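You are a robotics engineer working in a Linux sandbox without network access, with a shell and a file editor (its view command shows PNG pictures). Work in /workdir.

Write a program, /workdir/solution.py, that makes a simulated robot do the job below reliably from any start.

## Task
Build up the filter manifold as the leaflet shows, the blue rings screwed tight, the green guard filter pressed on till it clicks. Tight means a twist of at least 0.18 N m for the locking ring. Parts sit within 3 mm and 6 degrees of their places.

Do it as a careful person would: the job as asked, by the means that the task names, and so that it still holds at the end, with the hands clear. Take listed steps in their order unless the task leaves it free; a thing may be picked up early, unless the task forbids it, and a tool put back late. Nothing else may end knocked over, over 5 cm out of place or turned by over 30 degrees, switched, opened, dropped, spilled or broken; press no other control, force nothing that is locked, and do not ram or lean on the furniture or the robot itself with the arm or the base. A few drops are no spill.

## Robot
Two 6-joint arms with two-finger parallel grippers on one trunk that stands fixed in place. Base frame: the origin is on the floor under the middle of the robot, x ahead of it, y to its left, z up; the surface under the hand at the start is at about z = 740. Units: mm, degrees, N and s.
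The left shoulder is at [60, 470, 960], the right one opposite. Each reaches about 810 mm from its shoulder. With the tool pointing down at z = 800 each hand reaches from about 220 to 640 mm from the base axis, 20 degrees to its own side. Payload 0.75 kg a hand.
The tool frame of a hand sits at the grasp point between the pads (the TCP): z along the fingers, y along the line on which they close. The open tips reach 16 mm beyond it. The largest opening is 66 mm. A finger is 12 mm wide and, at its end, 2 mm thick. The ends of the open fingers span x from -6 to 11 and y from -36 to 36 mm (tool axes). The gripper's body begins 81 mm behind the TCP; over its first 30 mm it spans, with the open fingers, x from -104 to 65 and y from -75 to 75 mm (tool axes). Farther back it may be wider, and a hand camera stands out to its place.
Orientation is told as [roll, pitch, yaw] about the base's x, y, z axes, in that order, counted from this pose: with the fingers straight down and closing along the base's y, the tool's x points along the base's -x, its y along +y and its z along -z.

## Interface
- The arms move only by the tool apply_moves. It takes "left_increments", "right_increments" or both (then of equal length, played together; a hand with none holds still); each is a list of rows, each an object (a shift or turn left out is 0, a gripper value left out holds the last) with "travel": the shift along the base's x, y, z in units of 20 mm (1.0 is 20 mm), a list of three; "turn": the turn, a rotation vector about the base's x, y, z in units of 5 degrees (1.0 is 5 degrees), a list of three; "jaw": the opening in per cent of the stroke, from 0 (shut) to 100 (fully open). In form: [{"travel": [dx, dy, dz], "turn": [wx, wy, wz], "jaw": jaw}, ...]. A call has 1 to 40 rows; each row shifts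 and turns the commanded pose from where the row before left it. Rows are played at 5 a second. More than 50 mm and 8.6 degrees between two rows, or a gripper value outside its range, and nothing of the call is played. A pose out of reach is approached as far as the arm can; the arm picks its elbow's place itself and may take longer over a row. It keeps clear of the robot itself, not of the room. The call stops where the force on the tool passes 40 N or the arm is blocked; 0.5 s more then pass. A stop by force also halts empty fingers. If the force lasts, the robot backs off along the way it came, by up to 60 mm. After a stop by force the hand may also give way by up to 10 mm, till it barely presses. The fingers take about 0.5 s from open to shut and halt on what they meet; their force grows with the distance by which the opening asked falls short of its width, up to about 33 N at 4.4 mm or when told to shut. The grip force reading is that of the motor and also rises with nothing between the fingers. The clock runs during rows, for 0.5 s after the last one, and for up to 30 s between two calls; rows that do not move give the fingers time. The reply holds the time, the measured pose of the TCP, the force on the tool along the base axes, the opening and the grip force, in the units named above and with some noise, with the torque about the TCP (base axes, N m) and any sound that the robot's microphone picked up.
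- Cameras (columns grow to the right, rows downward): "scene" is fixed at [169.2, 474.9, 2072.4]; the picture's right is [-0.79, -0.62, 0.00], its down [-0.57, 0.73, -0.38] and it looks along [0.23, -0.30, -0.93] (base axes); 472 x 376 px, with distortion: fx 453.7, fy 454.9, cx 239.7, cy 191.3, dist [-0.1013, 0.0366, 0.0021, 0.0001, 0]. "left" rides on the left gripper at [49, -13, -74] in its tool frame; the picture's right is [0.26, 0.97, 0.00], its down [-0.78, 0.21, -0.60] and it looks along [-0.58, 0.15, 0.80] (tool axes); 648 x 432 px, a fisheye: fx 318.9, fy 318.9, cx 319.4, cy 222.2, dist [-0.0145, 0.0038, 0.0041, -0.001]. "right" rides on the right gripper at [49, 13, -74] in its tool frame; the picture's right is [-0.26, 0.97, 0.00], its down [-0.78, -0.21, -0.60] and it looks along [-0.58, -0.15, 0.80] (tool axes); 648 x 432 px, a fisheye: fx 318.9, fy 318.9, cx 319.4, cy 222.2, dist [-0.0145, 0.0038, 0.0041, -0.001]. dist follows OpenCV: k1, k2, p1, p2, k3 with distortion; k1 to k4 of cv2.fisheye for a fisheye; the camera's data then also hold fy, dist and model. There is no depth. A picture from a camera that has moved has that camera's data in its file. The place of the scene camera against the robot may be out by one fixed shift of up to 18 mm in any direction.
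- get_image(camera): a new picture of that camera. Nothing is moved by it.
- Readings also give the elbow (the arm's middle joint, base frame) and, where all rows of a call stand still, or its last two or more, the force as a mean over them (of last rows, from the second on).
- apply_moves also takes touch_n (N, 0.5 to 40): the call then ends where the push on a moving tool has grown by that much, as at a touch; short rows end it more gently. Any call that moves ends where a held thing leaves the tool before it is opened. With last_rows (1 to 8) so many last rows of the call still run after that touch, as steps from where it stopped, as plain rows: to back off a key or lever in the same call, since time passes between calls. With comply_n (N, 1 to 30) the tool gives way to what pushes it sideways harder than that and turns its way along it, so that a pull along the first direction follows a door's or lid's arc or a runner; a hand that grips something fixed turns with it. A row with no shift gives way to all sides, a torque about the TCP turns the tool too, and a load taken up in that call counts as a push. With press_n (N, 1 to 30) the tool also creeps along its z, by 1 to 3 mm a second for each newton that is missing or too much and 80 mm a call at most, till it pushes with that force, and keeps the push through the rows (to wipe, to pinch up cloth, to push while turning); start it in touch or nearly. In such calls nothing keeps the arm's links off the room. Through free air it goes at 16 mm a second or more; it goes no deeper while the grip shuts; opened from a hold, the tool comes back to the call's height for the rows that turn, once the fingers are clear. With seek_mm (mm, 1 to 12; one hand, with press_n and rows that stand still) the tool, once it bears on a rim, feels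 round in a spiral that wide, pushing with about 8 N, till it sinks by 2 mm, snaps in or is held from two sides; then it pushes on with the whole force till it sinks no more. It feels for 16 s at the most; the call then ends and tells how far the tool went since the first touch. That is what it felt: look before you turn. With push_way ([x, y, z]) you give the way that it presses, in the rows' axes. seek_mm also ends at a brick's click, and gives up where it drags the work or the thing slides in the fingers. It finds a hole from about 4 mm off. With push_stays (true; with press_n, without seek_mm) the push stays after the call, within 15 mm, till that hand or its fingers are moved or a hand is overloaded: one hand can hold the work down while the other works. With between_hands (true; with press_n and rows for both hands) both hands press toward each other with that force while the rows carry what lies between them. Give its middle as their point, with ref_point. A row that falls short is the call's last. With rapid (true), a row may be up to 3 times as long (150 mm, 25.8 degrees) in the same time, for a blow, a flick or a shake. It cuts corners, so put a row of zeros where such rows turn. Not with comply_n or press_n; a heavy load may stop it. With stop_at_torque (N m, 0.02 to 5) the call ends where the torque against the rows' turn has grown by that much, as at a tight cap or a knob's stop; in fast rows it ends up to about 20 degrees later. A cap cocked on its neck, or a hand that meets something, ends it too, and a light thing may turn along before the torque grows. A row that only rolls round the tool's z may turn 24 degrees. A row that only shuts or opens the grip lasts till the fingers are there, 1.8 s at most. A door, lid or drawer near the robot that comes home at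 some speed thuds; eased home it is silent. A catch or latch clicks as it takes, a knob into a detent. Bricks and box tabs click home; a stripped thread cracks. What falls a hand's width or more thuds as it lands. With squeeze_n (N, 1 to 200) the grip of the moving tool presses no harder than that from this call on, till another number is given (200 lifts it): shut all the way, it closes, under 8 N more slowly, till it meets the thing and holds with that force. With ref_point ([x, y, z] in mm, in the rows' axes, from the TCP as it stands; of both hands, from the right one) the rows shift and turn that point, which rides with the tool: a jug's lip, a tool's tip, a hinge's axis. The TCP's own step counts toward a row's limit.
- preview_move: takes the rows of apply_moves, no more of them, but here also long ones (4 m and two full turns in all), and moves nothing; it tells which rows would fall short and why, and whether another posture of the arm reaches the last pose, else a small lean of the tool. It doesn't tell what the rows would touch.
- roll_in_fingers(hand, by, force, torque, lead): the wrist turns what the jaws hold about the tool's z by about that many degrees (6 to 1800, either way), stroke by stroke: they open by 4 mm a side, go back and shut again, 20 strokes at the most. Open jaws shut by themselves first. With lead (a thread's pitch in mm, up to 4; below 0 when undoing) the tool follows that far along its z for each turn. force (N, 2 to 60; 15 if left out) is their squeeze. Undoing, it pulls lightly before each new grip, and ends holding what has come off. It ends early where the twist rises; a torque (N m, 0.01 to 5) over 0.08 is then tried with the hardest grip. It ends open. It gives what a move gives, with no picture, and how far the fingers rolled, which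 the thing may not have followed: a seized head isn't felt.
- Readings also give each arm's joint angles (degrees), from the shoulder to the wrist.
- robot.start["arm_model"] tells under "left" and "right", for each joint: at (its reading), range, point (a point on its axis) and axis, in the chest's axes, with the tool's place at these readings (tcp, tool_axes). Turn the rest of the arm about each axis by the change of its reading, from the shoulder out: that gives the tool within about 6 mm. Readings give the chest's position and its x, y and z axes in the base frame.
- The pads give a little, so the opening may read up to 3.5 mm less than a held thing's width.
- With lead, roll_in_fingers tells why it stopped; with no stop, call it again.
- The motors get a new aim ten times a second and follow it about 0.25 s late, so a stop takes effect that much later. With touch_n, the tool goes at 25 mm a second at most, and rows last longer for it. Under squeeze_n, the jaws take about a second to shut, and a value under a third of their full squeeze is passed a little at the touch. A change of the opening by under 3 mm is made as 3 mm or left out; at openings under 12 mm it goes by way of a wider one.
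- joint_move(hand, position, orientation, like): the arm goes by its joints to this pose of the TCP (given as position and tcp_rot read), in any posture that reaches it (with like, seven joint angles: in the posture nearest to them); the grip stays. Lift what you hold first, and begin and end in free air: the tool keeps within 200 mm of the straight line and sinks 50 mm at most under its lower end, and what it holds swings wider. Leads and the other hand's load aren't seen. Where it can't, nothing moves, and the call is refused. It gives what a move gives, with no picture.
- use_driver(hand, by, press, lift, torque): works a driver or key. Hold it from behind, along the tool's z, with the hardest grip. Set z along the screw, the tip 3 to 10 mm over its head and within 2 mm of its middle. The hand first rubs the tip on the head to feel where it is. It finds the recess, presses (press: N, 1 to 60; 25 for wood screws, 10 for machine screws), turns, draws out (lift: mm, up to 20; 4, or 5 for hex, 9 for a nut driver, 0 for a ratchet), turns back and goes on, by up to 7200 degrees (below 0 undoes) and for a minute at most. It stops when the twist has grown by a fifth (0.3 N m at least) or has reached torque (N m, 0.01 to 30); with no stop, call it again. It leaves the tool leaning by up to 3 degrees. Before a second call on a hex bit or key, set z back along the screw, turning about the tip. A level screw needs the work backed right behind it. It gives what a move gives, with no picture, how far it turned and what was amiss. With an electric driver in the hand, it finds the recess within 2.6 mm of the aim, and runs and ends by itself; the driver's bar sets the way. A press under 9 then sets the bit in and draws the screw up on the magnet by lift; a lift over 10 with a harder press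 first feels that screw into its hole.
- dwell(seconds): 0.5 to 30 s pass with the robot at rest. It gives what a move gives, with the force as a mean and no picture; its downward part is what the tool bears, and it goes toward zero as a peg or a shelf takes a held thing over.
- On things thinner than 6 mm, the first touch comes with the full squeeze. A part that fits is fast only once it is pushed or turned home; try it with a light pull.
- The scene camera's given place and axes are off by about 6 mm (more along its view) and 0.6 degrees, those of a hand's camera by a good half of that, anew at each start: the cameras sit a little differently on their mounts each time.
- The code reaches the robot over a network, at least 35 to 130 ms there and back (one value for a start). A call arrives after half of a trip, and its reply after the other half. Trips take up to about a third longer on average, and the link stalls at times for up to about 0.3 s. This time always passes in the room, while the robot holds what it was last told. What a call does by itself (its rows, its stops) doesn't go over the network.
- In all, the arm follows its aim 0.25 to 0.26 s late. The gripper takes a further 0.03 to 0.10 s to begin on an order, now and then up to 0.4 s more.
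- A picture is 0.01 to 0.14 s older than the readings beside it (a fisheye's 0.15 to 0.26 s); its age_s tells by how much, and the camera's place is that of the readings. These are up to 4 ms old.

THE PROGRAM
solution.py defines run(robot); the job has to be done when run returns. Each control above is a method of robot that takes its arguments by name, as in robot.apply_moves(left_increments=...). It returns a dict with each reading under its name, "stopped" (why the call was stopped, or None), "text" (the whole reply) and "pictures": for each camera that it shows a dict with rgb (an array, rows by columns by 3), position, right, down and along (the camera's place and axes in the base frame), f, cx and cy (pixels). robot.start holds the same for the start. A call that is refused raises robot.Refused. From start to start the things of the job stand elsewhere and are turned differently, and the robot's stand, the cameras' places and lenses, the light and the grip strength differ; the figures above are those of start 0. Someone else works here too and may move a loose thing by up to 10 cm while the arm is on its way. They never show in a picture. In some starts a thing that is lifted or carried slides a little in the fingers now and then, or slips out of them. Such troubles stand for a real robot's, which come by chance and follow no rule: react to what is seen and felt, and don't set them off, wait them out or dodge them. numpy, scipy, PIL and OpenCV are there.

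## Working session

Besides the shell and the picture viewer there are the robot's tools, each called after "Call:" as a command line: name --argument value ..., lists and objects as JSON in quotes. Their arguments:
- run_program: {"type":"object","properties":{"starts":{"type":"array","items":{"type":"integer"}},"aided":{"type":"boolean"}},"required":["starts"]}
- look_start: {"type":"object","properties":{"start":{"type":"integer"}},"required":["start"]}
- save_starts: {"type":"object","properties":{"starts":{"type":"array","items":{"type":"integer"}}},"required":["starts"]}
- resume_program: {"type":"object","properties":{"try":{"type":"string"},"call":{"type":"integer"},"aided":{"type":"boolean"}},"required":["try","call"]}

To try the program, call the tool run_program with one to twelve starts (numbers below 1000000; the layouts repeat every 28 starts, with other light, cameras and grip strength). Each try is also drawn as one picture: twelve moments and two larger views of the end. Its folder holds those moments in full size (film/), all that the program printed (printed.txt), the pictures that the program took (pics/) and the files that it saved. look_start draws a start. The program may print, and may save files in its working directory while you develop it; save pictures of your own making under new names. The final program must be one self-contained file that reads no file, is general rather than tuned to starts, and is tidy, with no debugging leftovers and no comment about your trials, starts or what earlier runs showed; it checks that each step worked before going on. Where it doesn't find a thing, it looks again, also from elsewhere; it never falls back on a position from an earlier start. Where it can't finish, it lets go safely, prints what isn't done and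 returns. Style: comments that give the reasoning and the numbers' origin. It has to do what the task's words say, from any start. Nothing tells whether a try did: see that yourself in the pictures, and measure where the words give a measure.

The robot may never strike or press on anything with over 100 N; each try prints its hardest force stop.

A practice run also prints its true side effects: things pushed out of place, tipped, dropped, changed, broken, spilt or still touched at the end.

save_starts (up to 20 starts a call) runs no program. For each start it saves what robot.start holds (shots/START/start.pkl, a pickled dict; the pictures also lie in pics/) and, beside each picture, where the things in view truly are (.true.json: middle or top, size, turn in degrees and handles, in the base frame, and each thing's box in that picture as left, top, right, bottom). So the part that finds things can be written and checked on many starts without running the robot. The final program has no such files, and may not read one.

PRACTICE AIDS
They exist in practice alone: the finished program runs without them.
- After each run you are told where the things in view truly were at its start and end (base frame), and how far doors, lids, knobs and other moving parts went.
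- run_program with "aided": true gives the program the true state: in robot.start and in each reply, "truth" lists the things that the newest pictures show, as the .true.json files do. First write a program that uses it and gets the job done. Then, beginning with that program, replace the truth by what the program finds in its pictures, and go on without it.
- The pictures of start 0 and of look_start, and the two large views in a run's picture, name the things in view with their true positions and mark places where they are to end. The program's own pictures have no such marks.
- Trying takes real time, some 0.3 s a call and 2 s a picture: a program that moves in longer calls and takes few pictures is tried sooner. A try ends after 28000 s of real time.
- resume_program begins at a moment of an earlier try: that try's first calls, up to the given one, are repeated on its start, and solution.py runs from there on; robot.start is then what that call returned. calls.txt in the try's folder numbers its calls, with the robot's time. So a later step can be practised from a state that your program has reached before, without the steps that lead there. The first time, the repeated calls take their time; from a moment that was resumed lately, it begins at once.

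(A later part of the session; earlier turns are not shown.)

```bash
cd /workdir; cat dev/src/60_bench.py dev/src/90_job.py
```

```text
# ----------------------------------------------------------------------------- the bench

STEPS = ("guard", "bung", "head", "frit", "funnel", "ring", "lid")  # the leaflet's order
COUNTS = {kind: 1 if kind == "guard" else 3 for kind in STEPS}
UNIT = ("head", "frit", "funnel", "ring")

# What each part is put on, and how far its foot then lies above that one's foot (mm, measured in
# pictures of fitted parts; the ring before it is turned).
Seat = collections.namedtuple("Seat", "on rise")
SEATS = {"guard": Seat("nipple", 46.4), "bung": Seat("cup", 46.0), "head": Seat("bung", -2.0),
         "frit": Seat("head", 62.5), "funnel": Seat("frit", 3.5), "ring": Seat("funnel", -3.2),
         "unit": Seat("bung", -2.0), "lid": Seat("unit", 120.0)}


def footing(stack, kind):
    """What a part is centred on: a funnel on the head, as the frit between them has play."""
    return stack[-2] if kind == "funnel" else stack[-1]


def seat_on(stack, kind):
    """The part as it is to sit on the stack."""
    base = footing(stack, kind)
    return Thing(kind, base.at(SEATS[kind].rise + SEATS["frit"].rise * (kind == "funnel")), base.axis)


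# Poses of the left hand (the right one mirrors them) for the first look round: x, y, z, and
# heading, tilt and roll in degrees. They cover the arm's side, high enough for an arm that is
# not yet calibrated, and differ enough to tell the errors of its joints apart.
SURVEY = [(280, 430, 980, 0, -8, 0), (440, 440, 980, 0, 0, 0), (590, 410, 980, -10, 12, 0),
          (560, 140, 970, -20, 22, 0), (430, 130, 970, -25, 0, 0), (280, 130, 980, -15, -8, 0),
          (430, 290, 940, -95, 15, 0), (470, 130, 920, -42, 42, 0), (470, 150, 950, -40, 22, -70),
          (400, 260, 940, 45, 15, 0)]
REST = (250, 500, 1040, 0, 0, 0)  # out of the other arm's way and sight


def posture(arm, x, y, z, heading, tilt, roll):
    R = about(2, arm.sign * heading * DEG) @ about(1, -tilt * DEG) @ DOWN @ about(2, arm.sign * roll * DEG)
    return arm.joints(np.array([x, arm.sign * y, z], float), R)


class Bench:
    """What is known of the work place, and the looking that keeps it up to date."""

    def __init__(self, robot):
        self.robot = robot
        self.arms = left, right = Arm(robot, "left"), Arm(robot, "right")
        left.other, right.other = right, left
        self.solids, self.walls = [], [Block(corners) for corners in ROBOT]
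        self.stacks, self.loose = [], []  # each stack: its cup or nipple, then what sits on it
        self.doubtful = []  # likenesses of parts that were too faint to be sure of
        self.units = 0  # how many rings have been screwed on
        self.unchecked = []  # stacks that may have been disturbed
        self.lost = []  # the kinds that the last hunt left missing
        self.origin, self.frame = None, None
        self.scene = None  # where a part was last handled
        self.working = None  # the arm that is away from its rest

    def things(self, *but):
        """Everything on the bench that can hide something."""
        return [thing for thing in self.solids + self.loose + sum(self.stacks, []) if thing not in but]

    def obstacles(self, *but):
        return self.things(*but) + self.walls

    def missing(self):
        """The kinds of which a part's place isn't known."""
        parts = self.loose + sum(self.stacks, []) + [arm.load for arm in self.arms if arm.load]
        known = collections.Counter(thing.kind for thing in parts)
        known.update(UNIT * self.units)
        return [kind for kind, count in {**COUNTS, "unit": self.units}.items() if known[kind] < count]

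    def under(self, thing):
        """The stacks on which a loose thing lies: none, as a rule."""
        return [stack for stack in self.stacks if thing.middle[2] > TABLE + 52
                and np.linalg.norm((thing.middle - stack[0].foot)[:2]) < 30]

    def wanting(self, kind, but=None):
        """The stacks that are ready for this kind and have nothing else lying on them."""
        taken = sum((self.under(thing) for thing in self.loose if thing is not but), [])
        return [stack for stack in self.stacks if stack[-1].kind == SEATS[kind].on and stack not in taken]

    def doubt(self, thing):
        """A part was not seen where it should be: a loose one is then missing, a stack needs a look."""
        self.loose = [other for other in self.loose if other is not thing]
        self.unchecked += [stack for stack in self.stacks if thing in stack]

    def cells(self):
        grid = box(np.arange(BENCH_X[0] + 30, 370, CELL), np.arange(BENCH_Y[0] + 30, BENCH_Y[1], CELL), [20])
        return self.origin + grid @ self.frame.T

    def look(self, arm):
        return View(arm, self.robot.get_image(camera=arm.side)["pictures"][arm.side])

    def travel(self, arm, goal, jaw=None):
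        """Take the arm to these joints round everything known, the other arm resting meanwhile."""
        if self.working not in (arm, None):
            self.rest()
        self.working = arm
        load = None if arm.load is None else arm.load.skin
        way = route(arm, goal, max(arm.width, jaw or 0), self.obstacles(), load)
        arm.follow([(q, 40) for q in way], jaw)

    def rest(self):
        if self.working is not None:
            self.travel(self.working, posture(self.working, *REST), jaw=66)
            self.working = None

    def view_from(self, point, distance, shunned=(), arms=None):
        """A picture of the point by the arm that gets it best, from another side than those shunned."""
        offers = [(*vantage(arm, point, distance, self.obstacles(), [view.eye for view in shunned]), arm)
                  for arm in arms or self.arms]
        cost, q, arm = min(offers, key=lambda offer: offer[0] + 2 * (offer[2] is not self.working))
        if not np.isfinite(cost):
            raise Unseen("no pose shows that place")
        self.travel(arm, q, jaw=66)
        return self.look(arm)

    def survey(self):
        """Look round with both hands; calibrate the arms; find the fixtures and the parts."""
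        views, (left, right) = [], self.arms
        right.follow([(posture(right, *REST), 45)])
        for arm in self.arms:
            for pose in SURVEY:
                arm.follow([(posture(arm, *pose), 45)])
                views.append(self.look(arm))
            place_camera(arm, views[-len(SURVEY):])
            if arm is left:
                arm.follow([(posture(arm, *REST), 45)])
        self.working = right
        self.understand(views)
        for arm, y in ((right, -130), (right, -20), (left, 20), (left, 130)):
            views.append(self.view_from(self.origin + self.frame @ (0, y, 60), 190, views[20:][-1:], [arm]))
        self.calibrate(views, common_spots(views))
        self.doubtful = []
        self.search(views, self.cells())
        return views

    def understand(self, views):
        pairs = common_spots(views)
        calibrate_roughly(self.arms, views, pairs)
        seats = find_manifold(views, box(np.arange(300, 650, CELL), np.arange(-270, 400, CELL), [TABLE + 50]))
        if seats is None:
            raise Trouble("the manifold was not found")
        self.stacks = [[seat] for seat in seats]
        for seat in seats:
            refit(seat, views, seats, spread=(3, 3, 1), tilt=0.001)
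        self.lay_out(views, pairs)
        self.search(views, self.cells(), thorough=False)
        self.calibrate(views, pairs)

    def lay_out(self, views, pairs):
        cups = np.array([stack[0].foot for stack in self.stacks[:3]])
        along = unit((cups[2] - cups[0]) * (1, 1, 0))
        self.origin, self.frame = np.r_[cups.mean(0)[:2], TABLE], np.array([np.cross(along, UP), along, UP]).T
        solids, walls = fixtures(self.origin, self.frame)
        for view in views:
            view.overlook([])
        self.solids = solids + [find_leaflet(views, pairs)]
        self.walls = walls + [Block(corners) for corners in ROBOT]

    def calibrate(self, views, pairs):
        marks = [stack[0] for stack in self.stacks] + [
            thing for thing in self.loose
            if thing.kind != "head" and thing.axis[2] > 0.999 and abs(thing.foot[2] - TABLE) < 2]
        for mark in marks:
            mark.axis = UP
        calibrate_finely(views, pairs, marks, self.things())
        self.lay_out(views, pairs)
        for thing in self.loose:
            if thing not in marks:
                refit(thing, views, self.things(), spread=(3, 3, 3), tilt=0.1)

    def search(self, views, cells, thorough=True):
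        """Look in these pictures and squares for the parts whose place isn't known.

        The likely poses are tried first: standing, then any rest, then leaning on something."""
        for stage, coloured in itertools.product(range(3 if thorough else 1), (True, False)):
            kinds, found = [kind for kind in self.missing() if (kind in COLOURS) == coloured], []
            if not kinds:
                continue
            for view in views:
                view.overlook(self.things())
            places = [] if coloured else busy_cells(cells, views)
            for kind in kinds:
                shape = SHAPES[kind]
                poses = shape.poses([[0], shape.rests[1:], np.radians([25, 120, 150])][stage])
                poses += [(UP, shape.middle + RACK_FLOOR)] * (stage == 1)
                if coloured:
                    places = [place for place in blob_places(kind, views)
                              if np.linalg.norm(cells - place, axis=1).min() < CELL
                              and all(thing.gap(place) > 5 for thing in self.loose if thing.kind == kind)]
                found += candidates(kind, poses, places, views, 10, self.things())
                if kind == "frit" and stage == 0:  # on its post, or slid off that and leaning on it
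                    posts = self.origin + box([FRIT_STAND], np.arange(-90, 91, CELL), [POST]) @ self.frame.T
                    poses = [(axis, height + 4) for axis, height in shape.poses([27 * DEG])]
                    found += candidates(kind, poses + [(UP, POST + shape.middle)], posts, views, 8)
            self.accept(found, views, tilt=0.1 if stage else 0.02)

    def accept(self, found, views, tilt, least=SURE):
        """Fit these guesses to the pictures and keep the good ones; the rest may be worth a closer look."""
        fitted = []
        for thing, seen_by in zip(found, views_of([thing.middle for thing in found], views, 6)):
            options = dict(views=seen_by, others=self.things(), spread=(10, 10, 3), tilt=tilt)
            if fit(thing, **options) > 0.3:
                # A barrel looks alike from both ends: the rival with more edges beyond chance wins.
                rivals = [thing] if thing.kind == "frit" else [thing, thing.flipped()]
                fitted.append(max(rivals, key=lambda rival: (fit(rival, **options) - 0.35) * rival.seen))
        for thing in sorted(fitted, key=lambda thing: -thing.score):
            if thing.kind in self.missing() and not any(clash(thing, other) for other in self.things()):
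                (self.loose if thing.score > least else self.doubtful).append(thing)

    def review(self, views):
        """Forget the loose parts that these pictures show to be gone."""
        for thing, seen_by in zip(list(self.loose), views_of([thing.middle for thing in self.loose], views, 3)):
            trial = thing.copy()
            if fit(trial, seen_by, self.things(thing), spread=(2, 2, 1), tilt=0.02) < 0.3 and trial.seen > 60:
                self.loose.remove(thing)

    def look_closer(self, least):
        doubts, self.doubtful = best_of([(thing.score, thing) for thing in self.doubtful
                                         if thing.kind in self.missing() and thing.score > 0.38], 4), []
        for _, thing in doubts:
            if thing.kind in self.missing() and not any(clash(thing, other) for other in self.things()):
                views = []
                for _ in range(3):
                    views += self.views_from([thing.middle], 170, views)
                self.accept([thing], views, 0.1, least)

    def views_from(self, points, distance, shunned=()):
        """Pictures of those of the points that an arm can get to see."""
        views = []
        for point in points:
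            with contextlib.suppress(Unseen):
                views.append(self.view_from(point, distance, shunned))
        return views

    def hunt(self, centre):
        """Look till every part's place is known: round the centre, if any, then all over the bench."""
        cells, views = self.cells(), []
        if centre is not None:
            centre = np.r_[centre[:2], TABLE + 20]
            for _ in range(3):
                views += self.views_from([centre], 270, views)
            self.doubtful = []
            self.review(views)
            self.search(views, cells[np.linalg.norm(cells - centre, axis=1) < 200])
        # The search goes up one side and down the other; each round looks from new sides.
        tour = self.origin + np.array([(x, y, 20) for i, y in enumerate(range(-500, 501, 167))
                                       for x in (-110, 60, 230)[::(-1) ** i]]) @ self.frame.T
        for least in (SURE - 0.04, SURE - 0.08):
            self.look_closer(least)
            if self.missing():
                views += self.views_from(tour, 270, views[-len(tour):])
                self.review(views)
                self.search(views, cells)
        self.look_closer(SURE - 0.1)
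        self.lost = self.missing()
# ----------------------------------------------------------------------------- the job

def hunt(bench):
    """Look for what is missing, first round the place where a part was last handled."""
    note('HUNT', bench.missing())  #D
    bench.hunt(bench.scene)
    note('hunted', bench.missing())  #D


def next_step(bench):
    """(function, further arguments) of what is to be done next, by the leaflet's order."""
    for arm in bench.arms:
        if arm.load:
            return carry_on, arm
    if bench.unchecked:
        return check_stack, bench.unchecked[0]
    if set(bench.missing()) - set(bench.lost):
        return (hunt,)
    for thing in sorted(bench.loose, key=lambda thing: -thing.middle[2]):
        if bench.under(thing):
            return take_off, thing
    if any(thing.kind == "unit" for thing in bench.loose):
        return fetch, "unit"
    for stack in bench.stacks:
        if stack[-1].kind == "ring":
            return run_down, stack
        if stack[-1].kind == "unit" and not stack[-1].tight:
            return tighten, stack
    for step, kind in enumerate(STEPS):
        if bench.wanting(kind) and any(thing.kind == kind for thing in bench.loose):
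            for thing in bench.loose:
                if thing.kind in STEPS[max(2, step + 1):] and thing.weigh_at <= step:
                    return make_way, thing, step
            return fetch, kind
    return None


def get_clear(bench):
    """After a trouble, take the hand out from among things: straight up if laden, else backward."""
    arm = bench.working
    for _ in range(5 if arm else 0):
        p, R = arm.tool()
        if hand_room(p, R, arm.width, bench.obstacles(), arm.load and arm.load.skin) > 12 and p[2] > TABLE + 60:
            break
        shift(arm, 25 * (UP if arm.load else -R[:, 2]), 6)


def built(bench):
    """How far the work has got, counted in parts and tightened rings."""
    return sum(4 + thing.tight if thing.kind == "unit" else 1 for stack in bench.stacks for thing in stack[1:])


def work(bench):
    """Take step after step. It gives up after 14 troubles or 60 steps that bring the work no further."""
    best, troubles, steps, checked = 0, 0, 0, False
    while troubles < 14 and steps < 60:
        step = next_step(bench)
        if step is None:
            if checked:
                return
            bench.unchecked, bench.lost, checked = list(bench.stacks), [], True
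            continue
        checked &= step[0] in (check_stack, hunt)
        try:
            step[0](bench, *step[1:])
            progress(bench, step)  #D
        except Trouble as trouble:
            print("trying again:", trouble)
            troubles += 1
            if bench.missing() and bench.scene is not None:  # what is gone may have hit a stack
                bench.unchecked = [stack for stack in bench.stacks if len(stack) > 1 and stack[0].kind == "cup"
                                   and np.linalg.norm((stack[0].foot - bench.scene)[:2]) < 130]
            with contextlib.suppress(Trouble):
                get_clear(bench)
        steps += 1
        if built(bench) > best:
            best, troubles, steps = built(bench), 0, 0


def look_round(bench):
    """The survey, made anew if it fails."""
    for _ in range(2):
        try:
            return bench.survey()
        except Trouble as trouble:
            print("trying again:", trouble)
            bench.stacks, bench.loose, bench.solids = [], [], []
            for arm in bench.arms:
                arm.error[:] = 0
    return bench.survey()


def stand_clear(bench):
    """Leave what a hand still holds on a free spot of the bench, and take the hands away."""
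    for arm in bench.arms:
        for spot in free_spots(bench, arm.load.size, bench.obstacles()) if arm.load else ():
            with contextlib.suppress(Trouble):
                if arm.load:
                    get_clear(bench)
                    thing = carried(arm)
                    put_down(bench, arm, Thing(thing.kind, spot + UP * (thing.foot[2] - thing.skin[:, 2].min()),
                                               thing.axis))
        if arm.load:  # no spot could be reached: it is lowered till something bears it
            with contextlib.suppress(Trouble):
                shift(arm, UP * (TABLE - carried(arm).skin[:, 2].min()), 5, touch_n=12)
            let_go(arm, 66)
    for _ in range(3):
        with contextlib.suppress(Trouble):
            get_clear(bench)
            bench.rest()


def undone(bench):
    """What is left of the leaflet, in words."""
    fitted = collections.Counter(kind for stack in bench.stacks for thing in stack[1:]
                                 for kind in (UNIT if thing.kind == "unit" else [thing.kind]))
    slack = COUNTS["ring"] - sum(thing.tight for stack in bench.stacks for thing in stack)
    return (["%d %s(s) not fitted" % (count - fitted[kind], kind) for kind, count in COUNTS.items()
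             if fitted[kind] < count] + ["%d ring(s) not tight" % slack] * (slack > 0))


def run(robot):
    bench = Bench(robot)
    for part in (look_round, work, stand_clear):
        try:
            if bench.stacks or part is look_round:
                part(bench)
        except Exception as error:  # whatever it is, the hands still have to let go and stand clear
            print("%s broke off: %r" % (part.__name__, error))
    print("not done: " + ", ".join(undone(bench)) if undone(bench) else "the manifold is built up")
```

```bash
cd /workdir; cat dev/src/20_shapes.py dev/src/30_vision.py; cat dev/t_job.py dev/sm.py dev/pr.py
```

```text
# ----------------------------------------------------------------------------- shapes

class Shape:
    """A round thing: its half outline as (radius, height) corners, anticlockwise, in mm.

    `faint` lists the corners that make no visible edge."""

    def __init__(self, outline, faint=()):
        self.outline, self.faint = np.array(outline, float), faint
        self.radius, self.top = self.outline.max(0)
        self.middle = (self.outline[:, 1].min() + self.top) / 2
        self.size = np.hypot(self.radius, self.top - self.middle)
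        # Signed distances on a 0.25 mm grid: to the thing, and to it with its hollows filled.
        mask = np.zeros((1000, 500), np.uint8)
        cv2.fillPoly(mask, [np.round((self.outline + [0, 80]) * 64).astype(np.int32)], 1, shift=4)
        self.hollow, self.filled = (
            np.float16(cv2.distanceTransform(1 - solid, cv2.DIST_L2, 5)
                       - cv2.distanceTransform(solid, cv2.DIST_L2, 5)) / 4
            for solid in (mask, np.maximum.accumulate(mask[:, ::-1], 1)[:, ::-1].copy()))
        self.skin = np.array([(r * np.cos(a), r * np.sin(a), z)
                              for one, two in zip(self.outline, np.roll(self.outline, -1, 0))
                              for r, z in np.linspace(one, two, int(np.linalg.norm(two - one) / 12) + 1, False)
                              for a in np.linspace(0, 2 * np.pi, int(r * 0.7) + 1, False)])
        # It can rest on each side of its hull, and safely on those that are wide for its height:
        # these are the tilts of the axis.
        hull = ConvexHull(np.vstack([self.outline, self.outline * (-1, 1)]) - (0, self.middle))
        sides = sorted((np.arccos(-nz), np.linalg.norm(np.diff(hull.points[ends], axis=0)), -depth)
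                       for (nr, nz, depth), ends in zip(hull.equations, hull.simplices) if nr > -1e-6)
        self.rests = [tilt for tilt, width, _ in sides if width > 7]
        self.safe_rests = [tilt for tilt, width, height in sides if width > 0.5 * height]

    def poses(self, tilts, step=15 * DEG):
        """(axis, height of the middle) when it touches a level top with its axis so tilted."""
        r, z = self.outline.T
        return [(about(2, heading) @ about(1, tilt) @ UP,
                 (r * np.sin(tilt) - (z - self.middle) * np.cos(tilt)).max())
                for tilt in tilts for heading in (np.arange(0, 6.28, step) if np.sin(tilt) > 0.1 else [0])]

    @staticmethod
    def cell(r, z):
        return np.clip(z * 4 + 320.5, 0, 999).astype(int), np.minimum(r * 4 + 0.5, 499).astype(int)

    def hides(self, eye, X):
        """Which of the points (in the shape's frame) it hides from the eye."""
        way = unit(eye - X)
        nearest = ((UP * self.middle - X) * way).sum(1, keepdims=True)
        along = np.clip(nearest + np.arange(-self.size, self.size, 1.2), 0.8,
                        np.linalg.norm(eye - X, axis=1, keepdims=True))
        P = X[:, None] + way[:, None] * along[..., None]
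        return (self.hollow[self.cell(np.hypot(P[..., 0], P[..., 1]), P[..., 2])] < -0.45).any(1)

    @functools.lru_cache(None)
    def contour(self, slant, distance):
        """Points and directions of the edges seen from an eye in the x-z plane, 4 px apart."""
        eye = UP * self.middle + distance * np.array([np.sin(slant), 0, np.cos(slant)])
        spacing, rows = 4 * distance / 320, []
        for i, (r, z) in enumerate(self.outline):
            if r > 0 and i not in self.faint:
                for a in np.linspace(0, 2 * np.pi, int(np.clip(6.3 * r / spacing, 8, 80)), False):
                    rows.append([r * np.cos(a), r * np.sin(a), z, -np.sin(a), np.cos(a), 0])
            dr, dz = self.outline[(i + 1) % len(self.outline)] - (r, z)
            grazing = dz * r - dr * (z - eye[2])  # where the sight line just touches this wall
            if dz > 2 and abs(grazing) < dz * eye[0]:
                count = max(1, int(np.hypot(dr, dz) * np.sin(slant) / spacing))
                for t, side in itertools.product((np.arange(count) + 0.5) / count, (-1, 1)):
                    a = side * np.arccos(grazing / (dz * eye[0]))
                    out = np.array([np.cos(a), np.sin(a), 0])
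                    rows.append([*((r + t * dr) * out + (z + t * dz) * UP), *(dr * out + dz * UP)])
        rows = np.array(rows)
        rows = rows[~self.hides(eye, rows[:, :3])]
        return rows[:, :3], unit(rows[:, 3:])


SHAPES = {
    "guard": Shape([(0, 0), (8, 0), (8, 20), (21.8, 20), (21.8, 28), (4.2, 32), (4.2, 49), (0, 49)],
                   faint=[2, 5]),
    "bung": Shape([(5, 0), (13.4, 0), (15.6, 17.5), (21, 17.5), (21, 28), (7, 28), (5, 26)],
                  faint=[0, 2, 5]),
    "head": Shape([(0, 0), (4.5, 0), (4.5, 31.7), (10.3, 31.7), (24.9, 38), (24.9, 66), (19.4, 66),
                   (19.4, 62.5), (0, 62.5)], faint=[2]),
    "frit": Shape([(0, 0), (17.9, 0), (17.9, 6), (0, 6)]),
    "funnel": Shape([(18.5, 0), (24.3, 0), (24.3, 2.5), (21.3, 2.5), (21.3, 62), (18.5, 62)], faint=[0, 3]),
    "ring": Shape([(25.5, 0), (29.1, 0), (29.1, 17), (22, 17), (22, 11.5), (25.5, 11.5)]),
    # Head, frit, funnel and ring screwed together.
    "unit": Shape([(0, 0), (4.5, 0), (4.5, 31.7), (10.3, 31.7), (24.9, 38), (24.9, 57.8), (29.1, 57.8),
                   (29.1, 74.8), (21.3, 74.8), (21.3, 128), (18.5, 128), (18.5, 68.5), (0, 68.5)],
                  faint=[2, 5, 11]),
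    "lid": Shape([(0, 0), (25, 0), (25, 11.2), (6.7, 11.2), (6.7, 25), (0, 25)]),
    # The fixed things are given from the bench up.
    "cup": Shape([(0, 39), (19.2, 39), (19.2, 61.3), (15.8, 61.3), (15.8, 41), (0, 41)], faint=[4]),
    "nipple": Shape([(0, 30), (8, 30), (8, 45.2), (5, 45.2), (5, 57.5), (0, 57.5)], faint=[1]),
}


class Thing:
    """A round thing in the room: `foot` is height 0 of its outline, `axis` points up that outline."""

    def __init__(self, kind, foot, axis=UP):
        self.kind, self.shape = kind, SHAPES[kind]
        self.foot, self.axis = np.array(foot, float), np.array(axis, float)
        self.size = self.shape.size
        self.tight = False  # of a unit: its ring has been tightened
        self.weigh_at = 0  # of a loose part: the step at which to weigh whether it has to make way
        self.tries = 0  # of a part in the fingers: how often it has been brought to a place
        self.score, self.seen = 0.0, 0  # of its last fit: the share of edge points met, and their number

    @classmethod
    def around(cls, kind, middle, axis=UP):
        return cls(kind, middle - axis * SHAPES[kind].middle, axis)

    @property
    def middle(self):
        return self.foot + self.axis * self.shape.middle

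    @property
    def skin(self):
        """Points all over its surface."""
        return self.foot + self.shape.skin @ frame_of(self.axis).T

    @property
    def bulk(self):
        """The same without an upright stem, which may stand in a hole of the rack."""
        return self.skin[(np.hypot(*self.shape.skin.T[:2]) > 6) | (self.axis[2] < 0.9)]

    def move(self, shift, turn=np.eye(3)):
        middle, self.axis = self.middle + shift, turn @ self.axis
        self.foot = middle - self.axis * self.shape.middle

    def copy(self):
        return Thing(self.kind, self.foot, self.axis)

    def at(self, height):
        return self.foot + self.axis * height

    def flipped(self):
        """Its likeness end for end, the widest part staying where it is."""
        r, z = self.shape.outline.T
        wide = z[r > 0.8 * r.max()]
        return Thing(self.kind, self.foot + self.axis * (wide.min() + wide.max()), -self.axis)

    def gap(self, X):
        d = X - self.foot
        z = d @ self.axis
        return self.shape.filled[self.shape.cell(np.sqrt(np.abs((d * d).sum(-1) - z * z)), z)]

    def hides(self, eye, X):
        frame = frame_of(self.axis)
        return self.shape.hides((eye - self.foot) @ frame, (X - self.foot) @ frame)

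    def edges(self, eye):
        way = eye - self.middle
        distance = np.linalg.norm(way)
        x = unit(way - self.axis * (way @ self.axis) + 1e-6)
        frame = np.array([x, np.cross(self.axis, x), self.axis])
        X, T = self.shape.contour(round(angle(way / distance, self.axis) / 0.04) * 0.04,
                                  1.15 ** round(np.log(distance) / np.log(1.15)))
        return self.foot + X @ frame, T @ frame


class Block:
    """A convex solid, the hull of its corners."""

    def __init__(self, corners):
        self.corners = np.array(corners, float)
        self.planes = ConvexHull(self.corners).equations
        alike = np.abs(self.planes[:, None] - self.planes).max(2) < 1e-4
        self.planes = self.planes[np.unique(alike.argmax(0))]
        self.middle = self.corners.mean(0)
        self.size = np.linalg.norm(self.corners - self.middle, axis=1).max()
        self.skin = self.bulk = self.corners

    def move(self, shift, turn=np.eye(3)):
        self.__init__(self.middle + shift + (self.corners - self.middle) @ turn.T)

    def edges(self, eye):
        on = np.abs(self.corners @ self.planes[:, :3].T + self.planes[:, 3]) < 0.05
        facing, X, T = self.planes[:, :3] @ eye + self.planes[:, 3] > 0, [], []
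        for (a, on_a), (b, on_b) in itertools.combinations(zip(self.corners, on), 2):
            if (on_a & on_b).sum() > 1 and (on_a & on_b & facing).any():
                count = int(np.linalg.norm(b - a) / 5) + 1
                X += list(np.linspace(a, b, 2 * count + 1)[1::2])
                T += [unit(b - a)] * count
        return np.reshape(X, (-1, 3)), np.reshape(T, (-1, 3))

    def gap(self, X):
        return (X @ self.planes[:, :3].T + self.planes[:, 3]).max(-1)

    def hides(self, eye, X, margin=-0.4):
        outside = self.planes[:, :3] @ eye + self.planes[:, 3] - margin
        slope = (X - eye) @ self.planes[:, :3].T + 1e-9
        meet = -outside / slope
        enter = np.where(slope < 0, meet, 0).max(-1)
        return enter < np.minimum(np.where(slope > 0, meet, 1).min(-1), 1)


def box(x, y, z):
    return np.array(list(itertools.product(x, y, z)), float)


# A finger's cross sections in the tool frame as (z, x from, x to, y from, y to), y counted
# outward from the opening. Fitted to its outline in the hand cameras at seven openings.
FINGER = np.array([(16.1, -1.7, 8.1, 0, 2), (-45, -23.7, 20.4, 6, 28.4),
                   (-44, -23, 24, 6, 28), (-52, -27, 30.5, 6.5, 33), (-81, -27, 30.5, 6.5, 36)])


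@functools.lru_cache(None)
def finger_blocks(width):
    return [Block(np.vstack([box((x0, x1), (side * (width / 2 + y0), side * (width / 2 + y1)), [z])
                             for z, x0, x1, y0, y1 in sections]))
            for side in (-1, 1) for sections in (FINGER[:2], FINGER[2:])]
# ----------------------------------------------------------------------------- pictures

# Hue (OpenCV's 0 to 180) and least saturation of the coloured things.
COLOURS = {"bung": (-6, 9, 125), "funnel": (12, 24, 95), "guard": (52, 78, 105),
           "ring": (103, 118, 115)}


class View:
    """A picture of a hand camera, with the camera's true place."""

    def __init__(self, arm, picture):
        self.arm, self.width, self.rgb = arm, arm.width, picture["rgb"]
        self.smooth = cv2.GaussianBlur(self.rgb, (0, 0), 0.7)
        self.focal = np.array([picture["f"], picture["fy"]], np.float32)
        self.centre = np.array([picture["cx"], picture["cy"]], np.float32)
        self.bend = np.array(picture["dist"], np.float32)
        axes = nearest_rotation(np.array([picture["right"], picture["down"], picture["along"]]).T)
        R = axes @ arm.lens_axes.T
        self.q = solve_joints(np.array(picture["position"]) - R @ arm.lens - arm.shoulder, R)
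        self.slack = np.zeros(6)  # this picture's own small departure from the arm's model
        self.place()
        self.overlook([])

    def place(self):
        eye, axes = self.arm.camera(self.q)
        self.eye, self.axes = eye + self.slack[:3], spin(self.slack[3:]) @ axes
        self.tool = self.arm.tool(self.q)

    def project(self, X):
        Q = (X - self.eye).astype(np.float32) @ self.axes.astype(np.float32)
        r = np.sqrt(Q[..., 0] ** 2 + Q[..., 1] ** 2) + 1e-6
        a = np.arctan2(r, Q[..., 2])
        return Q[..., :2] * (a * self._stretch(np.minimum(a, 1.4)) / r)[..., None] * self.focal + self.centre

    def _stretch(self, a):
        k, s = self.bend, a * a
        return 1 + s * (k[0] + s * (k[1] + s * (k[2] + s * k[3])))

    def rays(self, pixels):
        d = (np.asarray(pixels, float) - self.centre) / self.focal
        a = r = np.linalg.norm(d, axis=-1, keepdims=True) + 1e-9
        for _ in range(3):
            a = r / self._stretch(a)
        return np.concatenate([d * np.sin(a) / r, np.cos(a)], -1) @ self.axes.T

    def on_level(self, pixels, z):
        way = self.rays(pixels)
        return self.eye + way * (z - self.eye[2]) / np.minimum(way[..., 2:], -1e-3)

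    def slopes(self, X):
        """Pixels per mm of a shift along the base's axes, (points, 2, 3)."""
        step = np.eye(3)[:, None] * 0.5
        return np.moveaxis(self.project(X + step) - self.project(X - step), 0, -1).astype(float)

    def shows(self, X):
        """Which points lie in the picture and are not behind a finger."""
        pixels, (p, R) = self.project(X), self.tool
        rows, columns = self.rgb.shape[:2]
        good = ((pixels > 5) & (pixels < (columns - 6, rows - 6))).all(-1)
        good &= np.linalg.norm(pixels - self.centre, axis=-1) < 338  # the fisheye's dark corners
        for block in finger_blocks(round(self.width * 2) / 2):
            good &= ~block.hides((self.eye - p) @ R, (X - p) @ R, margin=0.6)
        return good

    def free(self):
        rows, columns = self.rgb.shape[:2]
        pixels = np.dstack(np.meshgrid(np.arange(1.5, columns, 4), np.arange(1.5, rows, 4)))
        good = self.shows(self.eye + 300 * self.rays(pixels)).astype(np.uint8)
        return cv2.resize(cv2.erode(good, np.ones((2, 2))), (columns, rows),
                          interpolation=cv2.INTER_NEAREST)

    def overlook(self, known):
        """From now on `grain` leaves out these things: the round ones whole, of blocks the edges."""
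        self.unexplained, self.grains = self.free.copy(), {}
        for thing in known:
            X = thing.edges(self.eye)[0]
            pixels = np.int32(self.project(X[unit(X - self.eye) @ self.axes[:, 2] > 0.3]).round())
            if isinstance(thing, Thing) and len(pixels):
                cv2.fillConvexPoly(self.unexplained, cv2.convexHull(pixels), 0)
            cv2.polylines(self.unexplained, np.stack([pixels, pixels], 1), False, 0, 7)

    def grain(self, blur):
        """Per pixel: the edge's direction (as doubled angle) times how clear it is, and if it counts.

        They are kept as bytes, 100 standing for 0."""
        if blur not in self.grains:
            image = cv2.GaussianBlur(self.rgb.astype(np.float32), (0, 0), blur)
            gx, gy = cv2.Sobel(image, -1, 1, 0) / 8, cv2.Sobel(image, -1, 0, 1) / 8
            xx, xy, yy = (cv2.transform(product, np.ones((1, 3))) for product in (gx * gx, gx * gy, gy * gy))
            noise = max(5.0 / blur ** 1.5, 5 * np.median((xx + yy)[::4, ::4][self.free[::4, ::4] > 0]))
            weight = self.unexplained / (xx + yy + noise)
            self.grains[blur] = np.uint8(
                100 * np.dstack([(xx - yy) * weight, 2 * xy * weight, self.unexplained]) + 100.5)
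        return self.grains[blur]

    def brightness(self, X):
        """At those of the points that show."""
        columns, rows = np.int32(self.project(X[self.shows(X)]).round()).T
        return self.smooth[rows, columns].mean(1)

    def blobs(self, kind):
        """Patches of the kind's colour: (pixel, place, size against the thing's, wholly seen)."""
        low, high, least = COLOURS[kind]
        hue, saturation, value = cv2.split(cv2.cvtColor(self.smooth, cv2.COLOR_RGB2HSV))
        mask = ((hue.astype(int) - low) % 180 <= high - low) & (saturation >= least) & (value > 45)
        mask = cv2.morphologyEx(mask.astype(np.uint8), cv2.MORPH_CLOSE, np.ones((3, 3))) & self.free
        inner, shape, found = cv2.erode(self.free, np.ones((5, 5))), SHAPES[kind], []
        for line in cv2.findContours(mask, cv2.RETR_EXTERNAL, cv2.CHAIN_APPROX_NONE)[0]:
            hull = cv2.moments(cv2.convexHull(line))
            if hull["m00"] > 60:
                pixel = np.array([hull["m10"], hull["m01"]]) / hull["m00"]
                place = self.on_level(pixel, TABLE + shape.middle)
                size = np.sqrt(hull["m00"] / np.pi) / self.focal[0] * np.linalg.norm(place - self.eye)
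                if on_bench(place):
                    found.append((pixel, place, size / shape.radius,
                                  inner[line[:, 0, 1], line[:, 0, 0]].all()))
        return found

    def match(self, thing, others, reach):
        """Look for the thing's edges within `reach` px across where they should be.

        Gives the edge points, how their pixels move across the edge per mm, the offsets found
        and how far each is to be trusted."""
        X, T = thing.edges(self.eye)
        seen = self.shows(X)
        way = unit(thing.middle - self.eye)
        for other in others:
            d = other.middle - self.eye
            if (other is not thing and seen.any()
                    and np.linalg.norm(np.cross(d, way)) < other.size + thing.size):
                seen[seen] = ~other.hides(self.eye, X[seen])
        if seen.sum() < 8:
            return None
        X, T = X[seen], T[seen]
        slopes = self.slopes(X)
        along = unit(np.einsum("nij,nj->ni", slopes, T))
        across = along[:, ::-1] * (-1, 1)
        steps = np.arange(-reach - 1, reach + 1.01, 0.5)
        line = self.project(X)[:, None] + across[:, None] * steps[:, None]
        # Three lines side by side: an edge that runs another way fades in their mean.
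        colours = sum(cv2.remap(self.smooth, (line + along[:, None] * s).astype(np.float32), None,
                                cv2.INTER_CUBIC) / 3 for s in (-1.5, 0, 1.5))
        rise = np.linalg.norm(colours[:, 2:] - colours[:, :-2], axis=2)
        before, at, after, steps = rise[:, :-2], rise[:, 1:-1], rise[:, 2:], steps[2:-2]
        merit = np.sqrt(at) * np.exp(-0.5 * (steps / (0.8 * reach)) ** 2) * (at >= before) * (at >= after)
        best = np.arange(len(X)), merit.argmax(1)
        offset = steps[best[1]] + np.clip(0.25 * (after - before)[best]
                                          / ((2 * at - before - after)[best] + 1e-3), -0.3, 0.3)
        trust = np.clip((at[best] - 2.5) / 6, 0, 1) * (merit[best] > 0)
        return X, np.einsum("ni,nij->nj", across, slopes), offset, trust


def on_bench(place):
    """Within the arms' reach in front of the robot."""
    return 180 < place[0] < 860 and abs(place[1]) < 660


def views_of(places, views, count):
    """For each place the nearest views that show it, those that show all round it first."""
    probes = np.reshape(places, (-1, 1, 3)) + [(0, 0, 0), (22, 0, 0), (-22, 0, 0), (0, 22, 0), (0, -22, 0)]
    far = np.array([np.linalg.norm(probes[:, 0] - view.eye, axis=1)
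                    / (view.shows(probes).mean(1) + 0.01) ** 2 for view in views]).T
    return [[views[i] for i in row.argsort()[:count] if row[i] < 750] for row in far]


def slide(things, views, offsets, blur=1.0, count=48):
    """How well the pictures' edges agree with each thing at each offset (0 to 1).

    Offsets beyond 25 mm are rough, as the picture is taken to move in step with them."""
    agreeing, shown = 0, count / 2  # so that a few points can't score high by chance
    for view in views:
        edges = [np.hstack(thing.edges(view.eye)) for thing in things]
        X, T = np.hsplit(np.vstack([rows[np.arange(count) * len(rows) // count] for rows in edges]), 2)
        slopes = view.slopes(X).astype(np.float32)
        x, y = unit(np.einsum("nij,nj->ni", slopes, T)).T
        pixels = (np.float32(offsets) @ slopes.reshape(-1, 3).T).reshape(len(offsets), -1, 2) + view.project(X)
        grain = cv2.remap(view.grain(blur), pixels, None, cv2.INTER_NEAREST, borderValue=(100, 100, 100))
        wanted = np.zeros((len(X), 3, 2), np.float32)
        wanted[:, 0, 0], wanted[:, 1, 0], wanted[:, 2, 1] = y * y - x * x, -2 * x * y, 1
        wanted = wanted.reshape(len(things), -1, 2)
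        sums = np.float32(grain.reshape(len(offsets), len(things), -1).swapaxes(0, 1)) @ wanted / 100
        sums -= wanted.sum(1, keepdims=True)
        agreeing, shown = agreeing + sums[..., 0], shown + sums[..., 1]
    return agreeing / shown


def level_grid(half, step):
    line = np.arange(-half, half + 0.01, step)
    return box(line, line, [0])


def fit(thing, views, others=(), spread=(10, 10, 10), tilt=0.2, reaches=(5, 3, 2, 2), frame=np.eye(3)):
    """Move the thing till its edges lie on those in the pictures; gives the share that do.

    `spread` (mm along the frame's axes) and `tilt` (rad about them) say how sure its present
    pose is."""
    weights = 1 / np.r_[spread, np.broadcast_to(tilt, 3)] ** 2
    both = np.kron(np.eye(2), frame)
    prior, moved = both @ np.diag(weights) @ both.T, np.zeros(6)
    agreeing = count = 0
    for reach in reaches:
        H, g, agreeing, count = prior.copy(), -prior @ moved, 0, 8
        for view in views:
            # From nearer than 150 mm the outline's own errors outweigh those of the picture.
            zoom = max(1, 150 / np.linalg.norm(thing.middle - view.eye))
            matched = view.match(thing, others, reach * zoom)
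            if matched is not None:
                X, slope, offset, trust = matched
                A, offset = np.c_[slope, np.cross(X - thing.middle, slope)] / zoom, offset / zoom
                # The errors of neighbouring points are alike, so a view counts as 30 at most.
                w = trust / (1 + (offset / (0.45 * reach)) ** 2) ** 2 * min(1, 30 / len(X)) / 0.4 ** 2
                H += A.T @ (A * w[:, None])
                g += A.T @ (w * offset)
                agreeing += (trust * np.exp(-0.5 * (offset / 0.8) ** 2)).sum()
                count += len(X)
        step = np.linalg.solve(H, g)
        thing.move(step[:3], spin(step[3:]))
        moved += step
    thing.score, thing.seen = agreeing / count, count - 8
    return thing.score


def locate(thing, views, others, turns, shifts, pivot=None, **options):
    """Fit a thing that may be off by one of these turns and shifts; gives the fit's score.

    The likeliest few are fitted as rivals, and the pose it was thought to have wins a near tie."""
    pivot = thing.middle if pivot is None else pivot
    guesses = [Thing(thing.kind, pivot + turn @ (thing.foot - pivot), turn @ thing.axis) for turn in turns]
    spacing = np.linalg.norm(shifts[1] - shifts[0]) * views[0].focal[0] / np.linalg.norm(pivot - views[0].eye)  # px
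    scores, rivals = slide(guesses, views, shifts, max(1, round(0.45 * spacing))), [thing.copy()]
    for i in np.argsort(-scores.max(1))[:4]:
        guesses[i].move(shifts[scores[i].argmax()])
        rivals.append(guesses[i])
    merits = [fit(rival, views, others, **options) + 0.04 * (rival is rivals[0]) for rival in rivals]
    best = rivals[np.argmax(merits)]
    thing.foot, thing.axis, thing.score, thing.seen = best.foot, best.axis, best.score, best.seen
    thing.rivals = [(round(r.score, 2), round(angle(r.axis, rivals[0].axis) / DEG)) for r in rivals]  #D
    return best.score
def run(robot):
    B=begin(robot); B.robot.B=B
    if not STATE:
        look_round(B); progress(B,(Bench.survey,''))
        for t in B.loose:
            if t.axis[2]<.99 or t.score<.6: note(' odd',t.kind,t.middle,t.axis*10,t.score)
    try: work(B); stand_clear(B)
    finally: pickle.dump(B.robot.log,open('calls.pkl','wb'))
    print(' '*2100); print('END',undone(B),B.robot.t)
import sys,glob,re
for d in sorted(glob.glob(f'/workdir/runs/{sys.argv[1]}*')):
    out=[]; t0=0
    for l in open(d+'/printed.txt'):
        if m:=re.search(r'== DONE (\w+) ?(\w*) call (\d+) t (\S+)',l):
            t=float(m[4]); out.append('%s:%.0f'%((m[2] if m[1]=='fetch' else m[1])[:4],t-t0)+('@'+m[3] if out and out[-1][0]=='<' or m[1]=='survey' else '')); t0=t
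        elif m:=re.search(r'trying again: (.*)',l): out.append('<'+m[1].replace('the ','')[:42]+'>')
        elif m:=re.search(r'^GONE (\S+)',l): out.append('g'+m[1][:-1])
        elif m:=re.search(r'^(HUNT.*|hunted .*\w.*|END.*|\w*Error.*)',l): out.append(m[1].replace("'",''))
    print(d[-7:],*out); print()
import sys,re,glob
# pr.py run_start from_call to_call [maxlen] : the printed lines between DONE marks
L=open(glob.glob(f'/workdir/runs/{sys.argv[1]}*/printed.txt')[0]).read().split('\n'); a,b=int(sys.argv[2]),int(sys.argv[3]); w=int(sys.argv[4]) if len(sys.argv)>4 else 400; on=a==0
for l in L:
    m=re.search(r'== DONE.* call (\d+)',l)
    if on and l.strip(): print(l if len(l)<=w else l[:w//2]+' ... '+l[-w//2:])
    if m:
        on=int(m[1])>=a
        if int(m[1])>=b: break
```

```bash
cd /workdir/dev; python3 sm.py 043; grep -h "STROKES" ../runs/04[23]*/printed.txt | awk '{print $2,$4,$5,$6}' | tr '\n' ';'
```

```text
start57 surv:104@51 <funnel is not where it was> HUNT [funnel] hunt:56 guar:42 bung:44 bung:46 bung:54 head:35 head:37 <head did not stay where it was put> HUNT [head] hunt:208 head:39 frit:37 frit:30 frit:38 funn:36 funn:34 funn:34 funn:42 ring:41 g3.9 run_:104 tigh:74 ring:38 g4.3 run_:112 <unit did not go home> <unit did not go home> carr:96@831 ring:40 g4.9 run_:134 tigh:82 lid:35 lid:36 lid:32 lid:43 chec:6 chec:7 chec:8 chec:14 END [] 1821.4

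start59 surv:98@51 make:63 guar:38 bung:55 bung:49 bung:35 bung:52 head:37 head:40 head:48 frit:36 frit:36 <frit is not where it was> chec:18@401 HUNT [frit] hunt:12 frit:30 funn:34 funn:47 funn:40 ring:40 g4.2 run_:94 tigh:80 ring:35 <out of left arm's reach> <fingers missed ring> <fingers missed ring> <out of left arm's reach> ValueError: cannot convert float NaN to integer

start62 surv:103@51 guar:69 bung:46 bung:51 bung:57 head:34 head:34 head:38 head:41 frit:32 frit:32 frit:41 funn:50 funn:47 funn:44 funn:31 funn:53 funn:47 funn:41 ring:34 g3.8 run_:105 tigh:80 ring:48 g4.3 run_:254 tigh:74 ring:59 g4.7 run_:148 <unit did not go home> carr:97@1168 lid:41 lid:40 lid:29 lid:35 chec:7 chec:7 chec:7 chec:13 END [] 1974.9

start69 surv:101@51 guar:66 bung:54 bung:42 bung:46 head:33 head:43 head:46 head:38 frit:32 frit:37 frit:34 funn:35 funn:43 funn:33 funn:41 ring:32 g4.0 run_:100 tigh:70 ring:34 g4.8 run_:104 tigh:120 ring:43 g4.1 run_:120 tigh:78 lid:34 lid:36 lid:29 lid:37 chec:7 chec:8 chec:8 chec:13 END [] 1603.9

start72 surv:102@51 HUNT [head] hunt:230 make:59 guar:48 bung:49 bung:47 bung:63 head:43 <head is not where it was> HUNT [head] hunt:122 head:44 head:37 head:45 head:38 frit:31 frit:34 frit:46 funn:39 funn:37 funn:40 ring:46 g3.7 run_:102 tigh:77 ring:42 <out of left arm's reach> <fingers missed ring> <fingers missed ring> <fingers missed ring> <out of left arm's reach> g4.3 run_:501 tigh:68 <ring did not go home> <ring did not go home> carr:87@1235 g3.8 run_:118 tigh:79 <out of right arm's reach> <out of right arm's reach> <out of right arm's reach> carr:48@1365 lid:30 lid:36 <no clear way for left arm> <no clear way for left arm> <no clear way for left arm> <no clear way for left arm> <no clear way for left arm> <no clear way for left arm> <no clear way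 for left arm> <no clear way for left arm> <no clear way for left arm> <no clear way for left arm> <no clear way for left arm> <no clear way for left arm> <no clear way for left arm> <no clear way for left arm> END [1 lid(s) not fitted] 2456.3

start78 surv:101@51 <head is not where it was> HUNT [head] hunt:48 make:58 guar:36 bung:46 bung:47 bung:47 head:34 head:32 <head did not stay where it was put> HUNT [head] hunt:135 head:51 frit:32 frit:31 frit:31 funn:43 funn:32 funn:35 funn:40 ring:35 g5.4 run_:105 tigh:76 ring:38 g3.3 run_:104 tigh:78 ring:37 g3.7 run_:120 tigh:74 <lid did not go home> <lid does not sit right> chec:63@956 chec:8 HUNT [lid unit] hunt:104 <unit did not stay where it was put> HUNT [unit] hunt:80 <unit did not go home> <unit does not sit right> chec:100@1112 chec:6 HUNT [bung unit] hunt:81 ValueError: min() iterable argument is empty

left 8 120.00 5.29;left 17 120.00 5.22;left 22 30.00 18.06;left 22 30.00 18.23;right 15 105.00 6.25;right 15 105.00 5.56;left 1 90.00 6.72;left 1 90.00 5.98;left 8 120.00 5.48;left 7 120.00 5.92;left 7 120.00 5.54;left 5 120.00 5.64;left 7 120.00 5.84;left 6 120.00 5.91;left 6 120.00 5.98;left 6 120.00 5.88;left 13 120.00 5.28;right 7 120.00 5.35;right 14 120.00 5.16;left 1 120.00 5.29;left 15 120.00 5.24;right 15 120.00 5.44;right 14 120.00 5.38;left 1 120.00 5.38;left 1 120.00 5.27;left 1 120.00 5.60;left 2 120.00 6.43;left 6 90.00 6.54;left 13 75.00 11.60;left 13 45.00 15.30;left 6 45.00 14.77;left 5 45.00 15.30;left 5 45.00 15.30;left 5 45.00 15.30;left 5 45.00 15.94;left 5 45.00 15.94;left 5 45.00 16.72;left 1 120.00 4.98;left 14 120.00 5.04;left 8 90.00 7.62;left 8 90.00 7.48;left 8 90.00 7.67;left 7 90.00 8.61;left 7 75.00 8.72;left 7 90.00 8.93;left 7 90.00 8.18;left 8 75.00 10.29;left 7 75.00 8.97;left 7 90.00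 10.14;left 8 90.00 9.01;left 1 90.00 8.04;left 1 90.00 8.82;left 7 120.00 18.66;left 8 120.00 5.47;left 7 120.00 5.58;left 15 120.00 5.12;left 1 120.00 6.58;left 0 120.00 7.59;left 1 120.00 6.62;left 7 75.00 8.49;left 0 90.00 7.80;left 0 90.00 7.75;left 7 90.00 8.84;right 30 90.00 7.53;right 30 90.00 7.09;left 1 120.00 5.12;left 14 120.00 5.10;left 1 120.00 6.25;left 1 120.00 5.85;left 1 90.00 6.25;right 7 120.00 5.46;right 15 120.00 5.08;left 8 120.00 5.38;left 8 120.00 4.98;left 1 120.00 5.68;left 0 90.00 5.89;right 23 105.00 6.91;right 23 105.00 5.87;left 8 120.00 5.32;left 15 120.00 4.94;left 1 120.00 6.84;left 1 120.00 6.80;left 1 120.00 6.65;left 0 120.00 7.58;left 1 105.00 7.35;left 8 120.00 5.30;left 15 120.00 5.02;left 22 30.00 17.62;left 23 30.00 17.62;right 46 90.00 10.04;right 45 90.00 8.98;left 1 120.00 4.90;left 8 120.00 4.95;left 0 120.00 6.82;left 0 90.00 6.95;right 8 120.00 5.63;right 15 120.00 4.94;left 8 120.00 5.16;left 15 120.00 5.05;left 1 120.00 6.25;left 1 120.00 6.28;left 1 120.00 6.13;left 1 120.00 6.37;left 1 120.00 7.06;left 0 120.00 6.74;left 8 90.00 6.99;right 8 120.00 5.37;right 15 120.00 4.99;left 0 120.00 5.27;left 15 120.00 5.08;left 1 120.00 5.29;left 0 90.00 5.84;right 7 120.00 5.12;right 15 120.00 4.90;
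```

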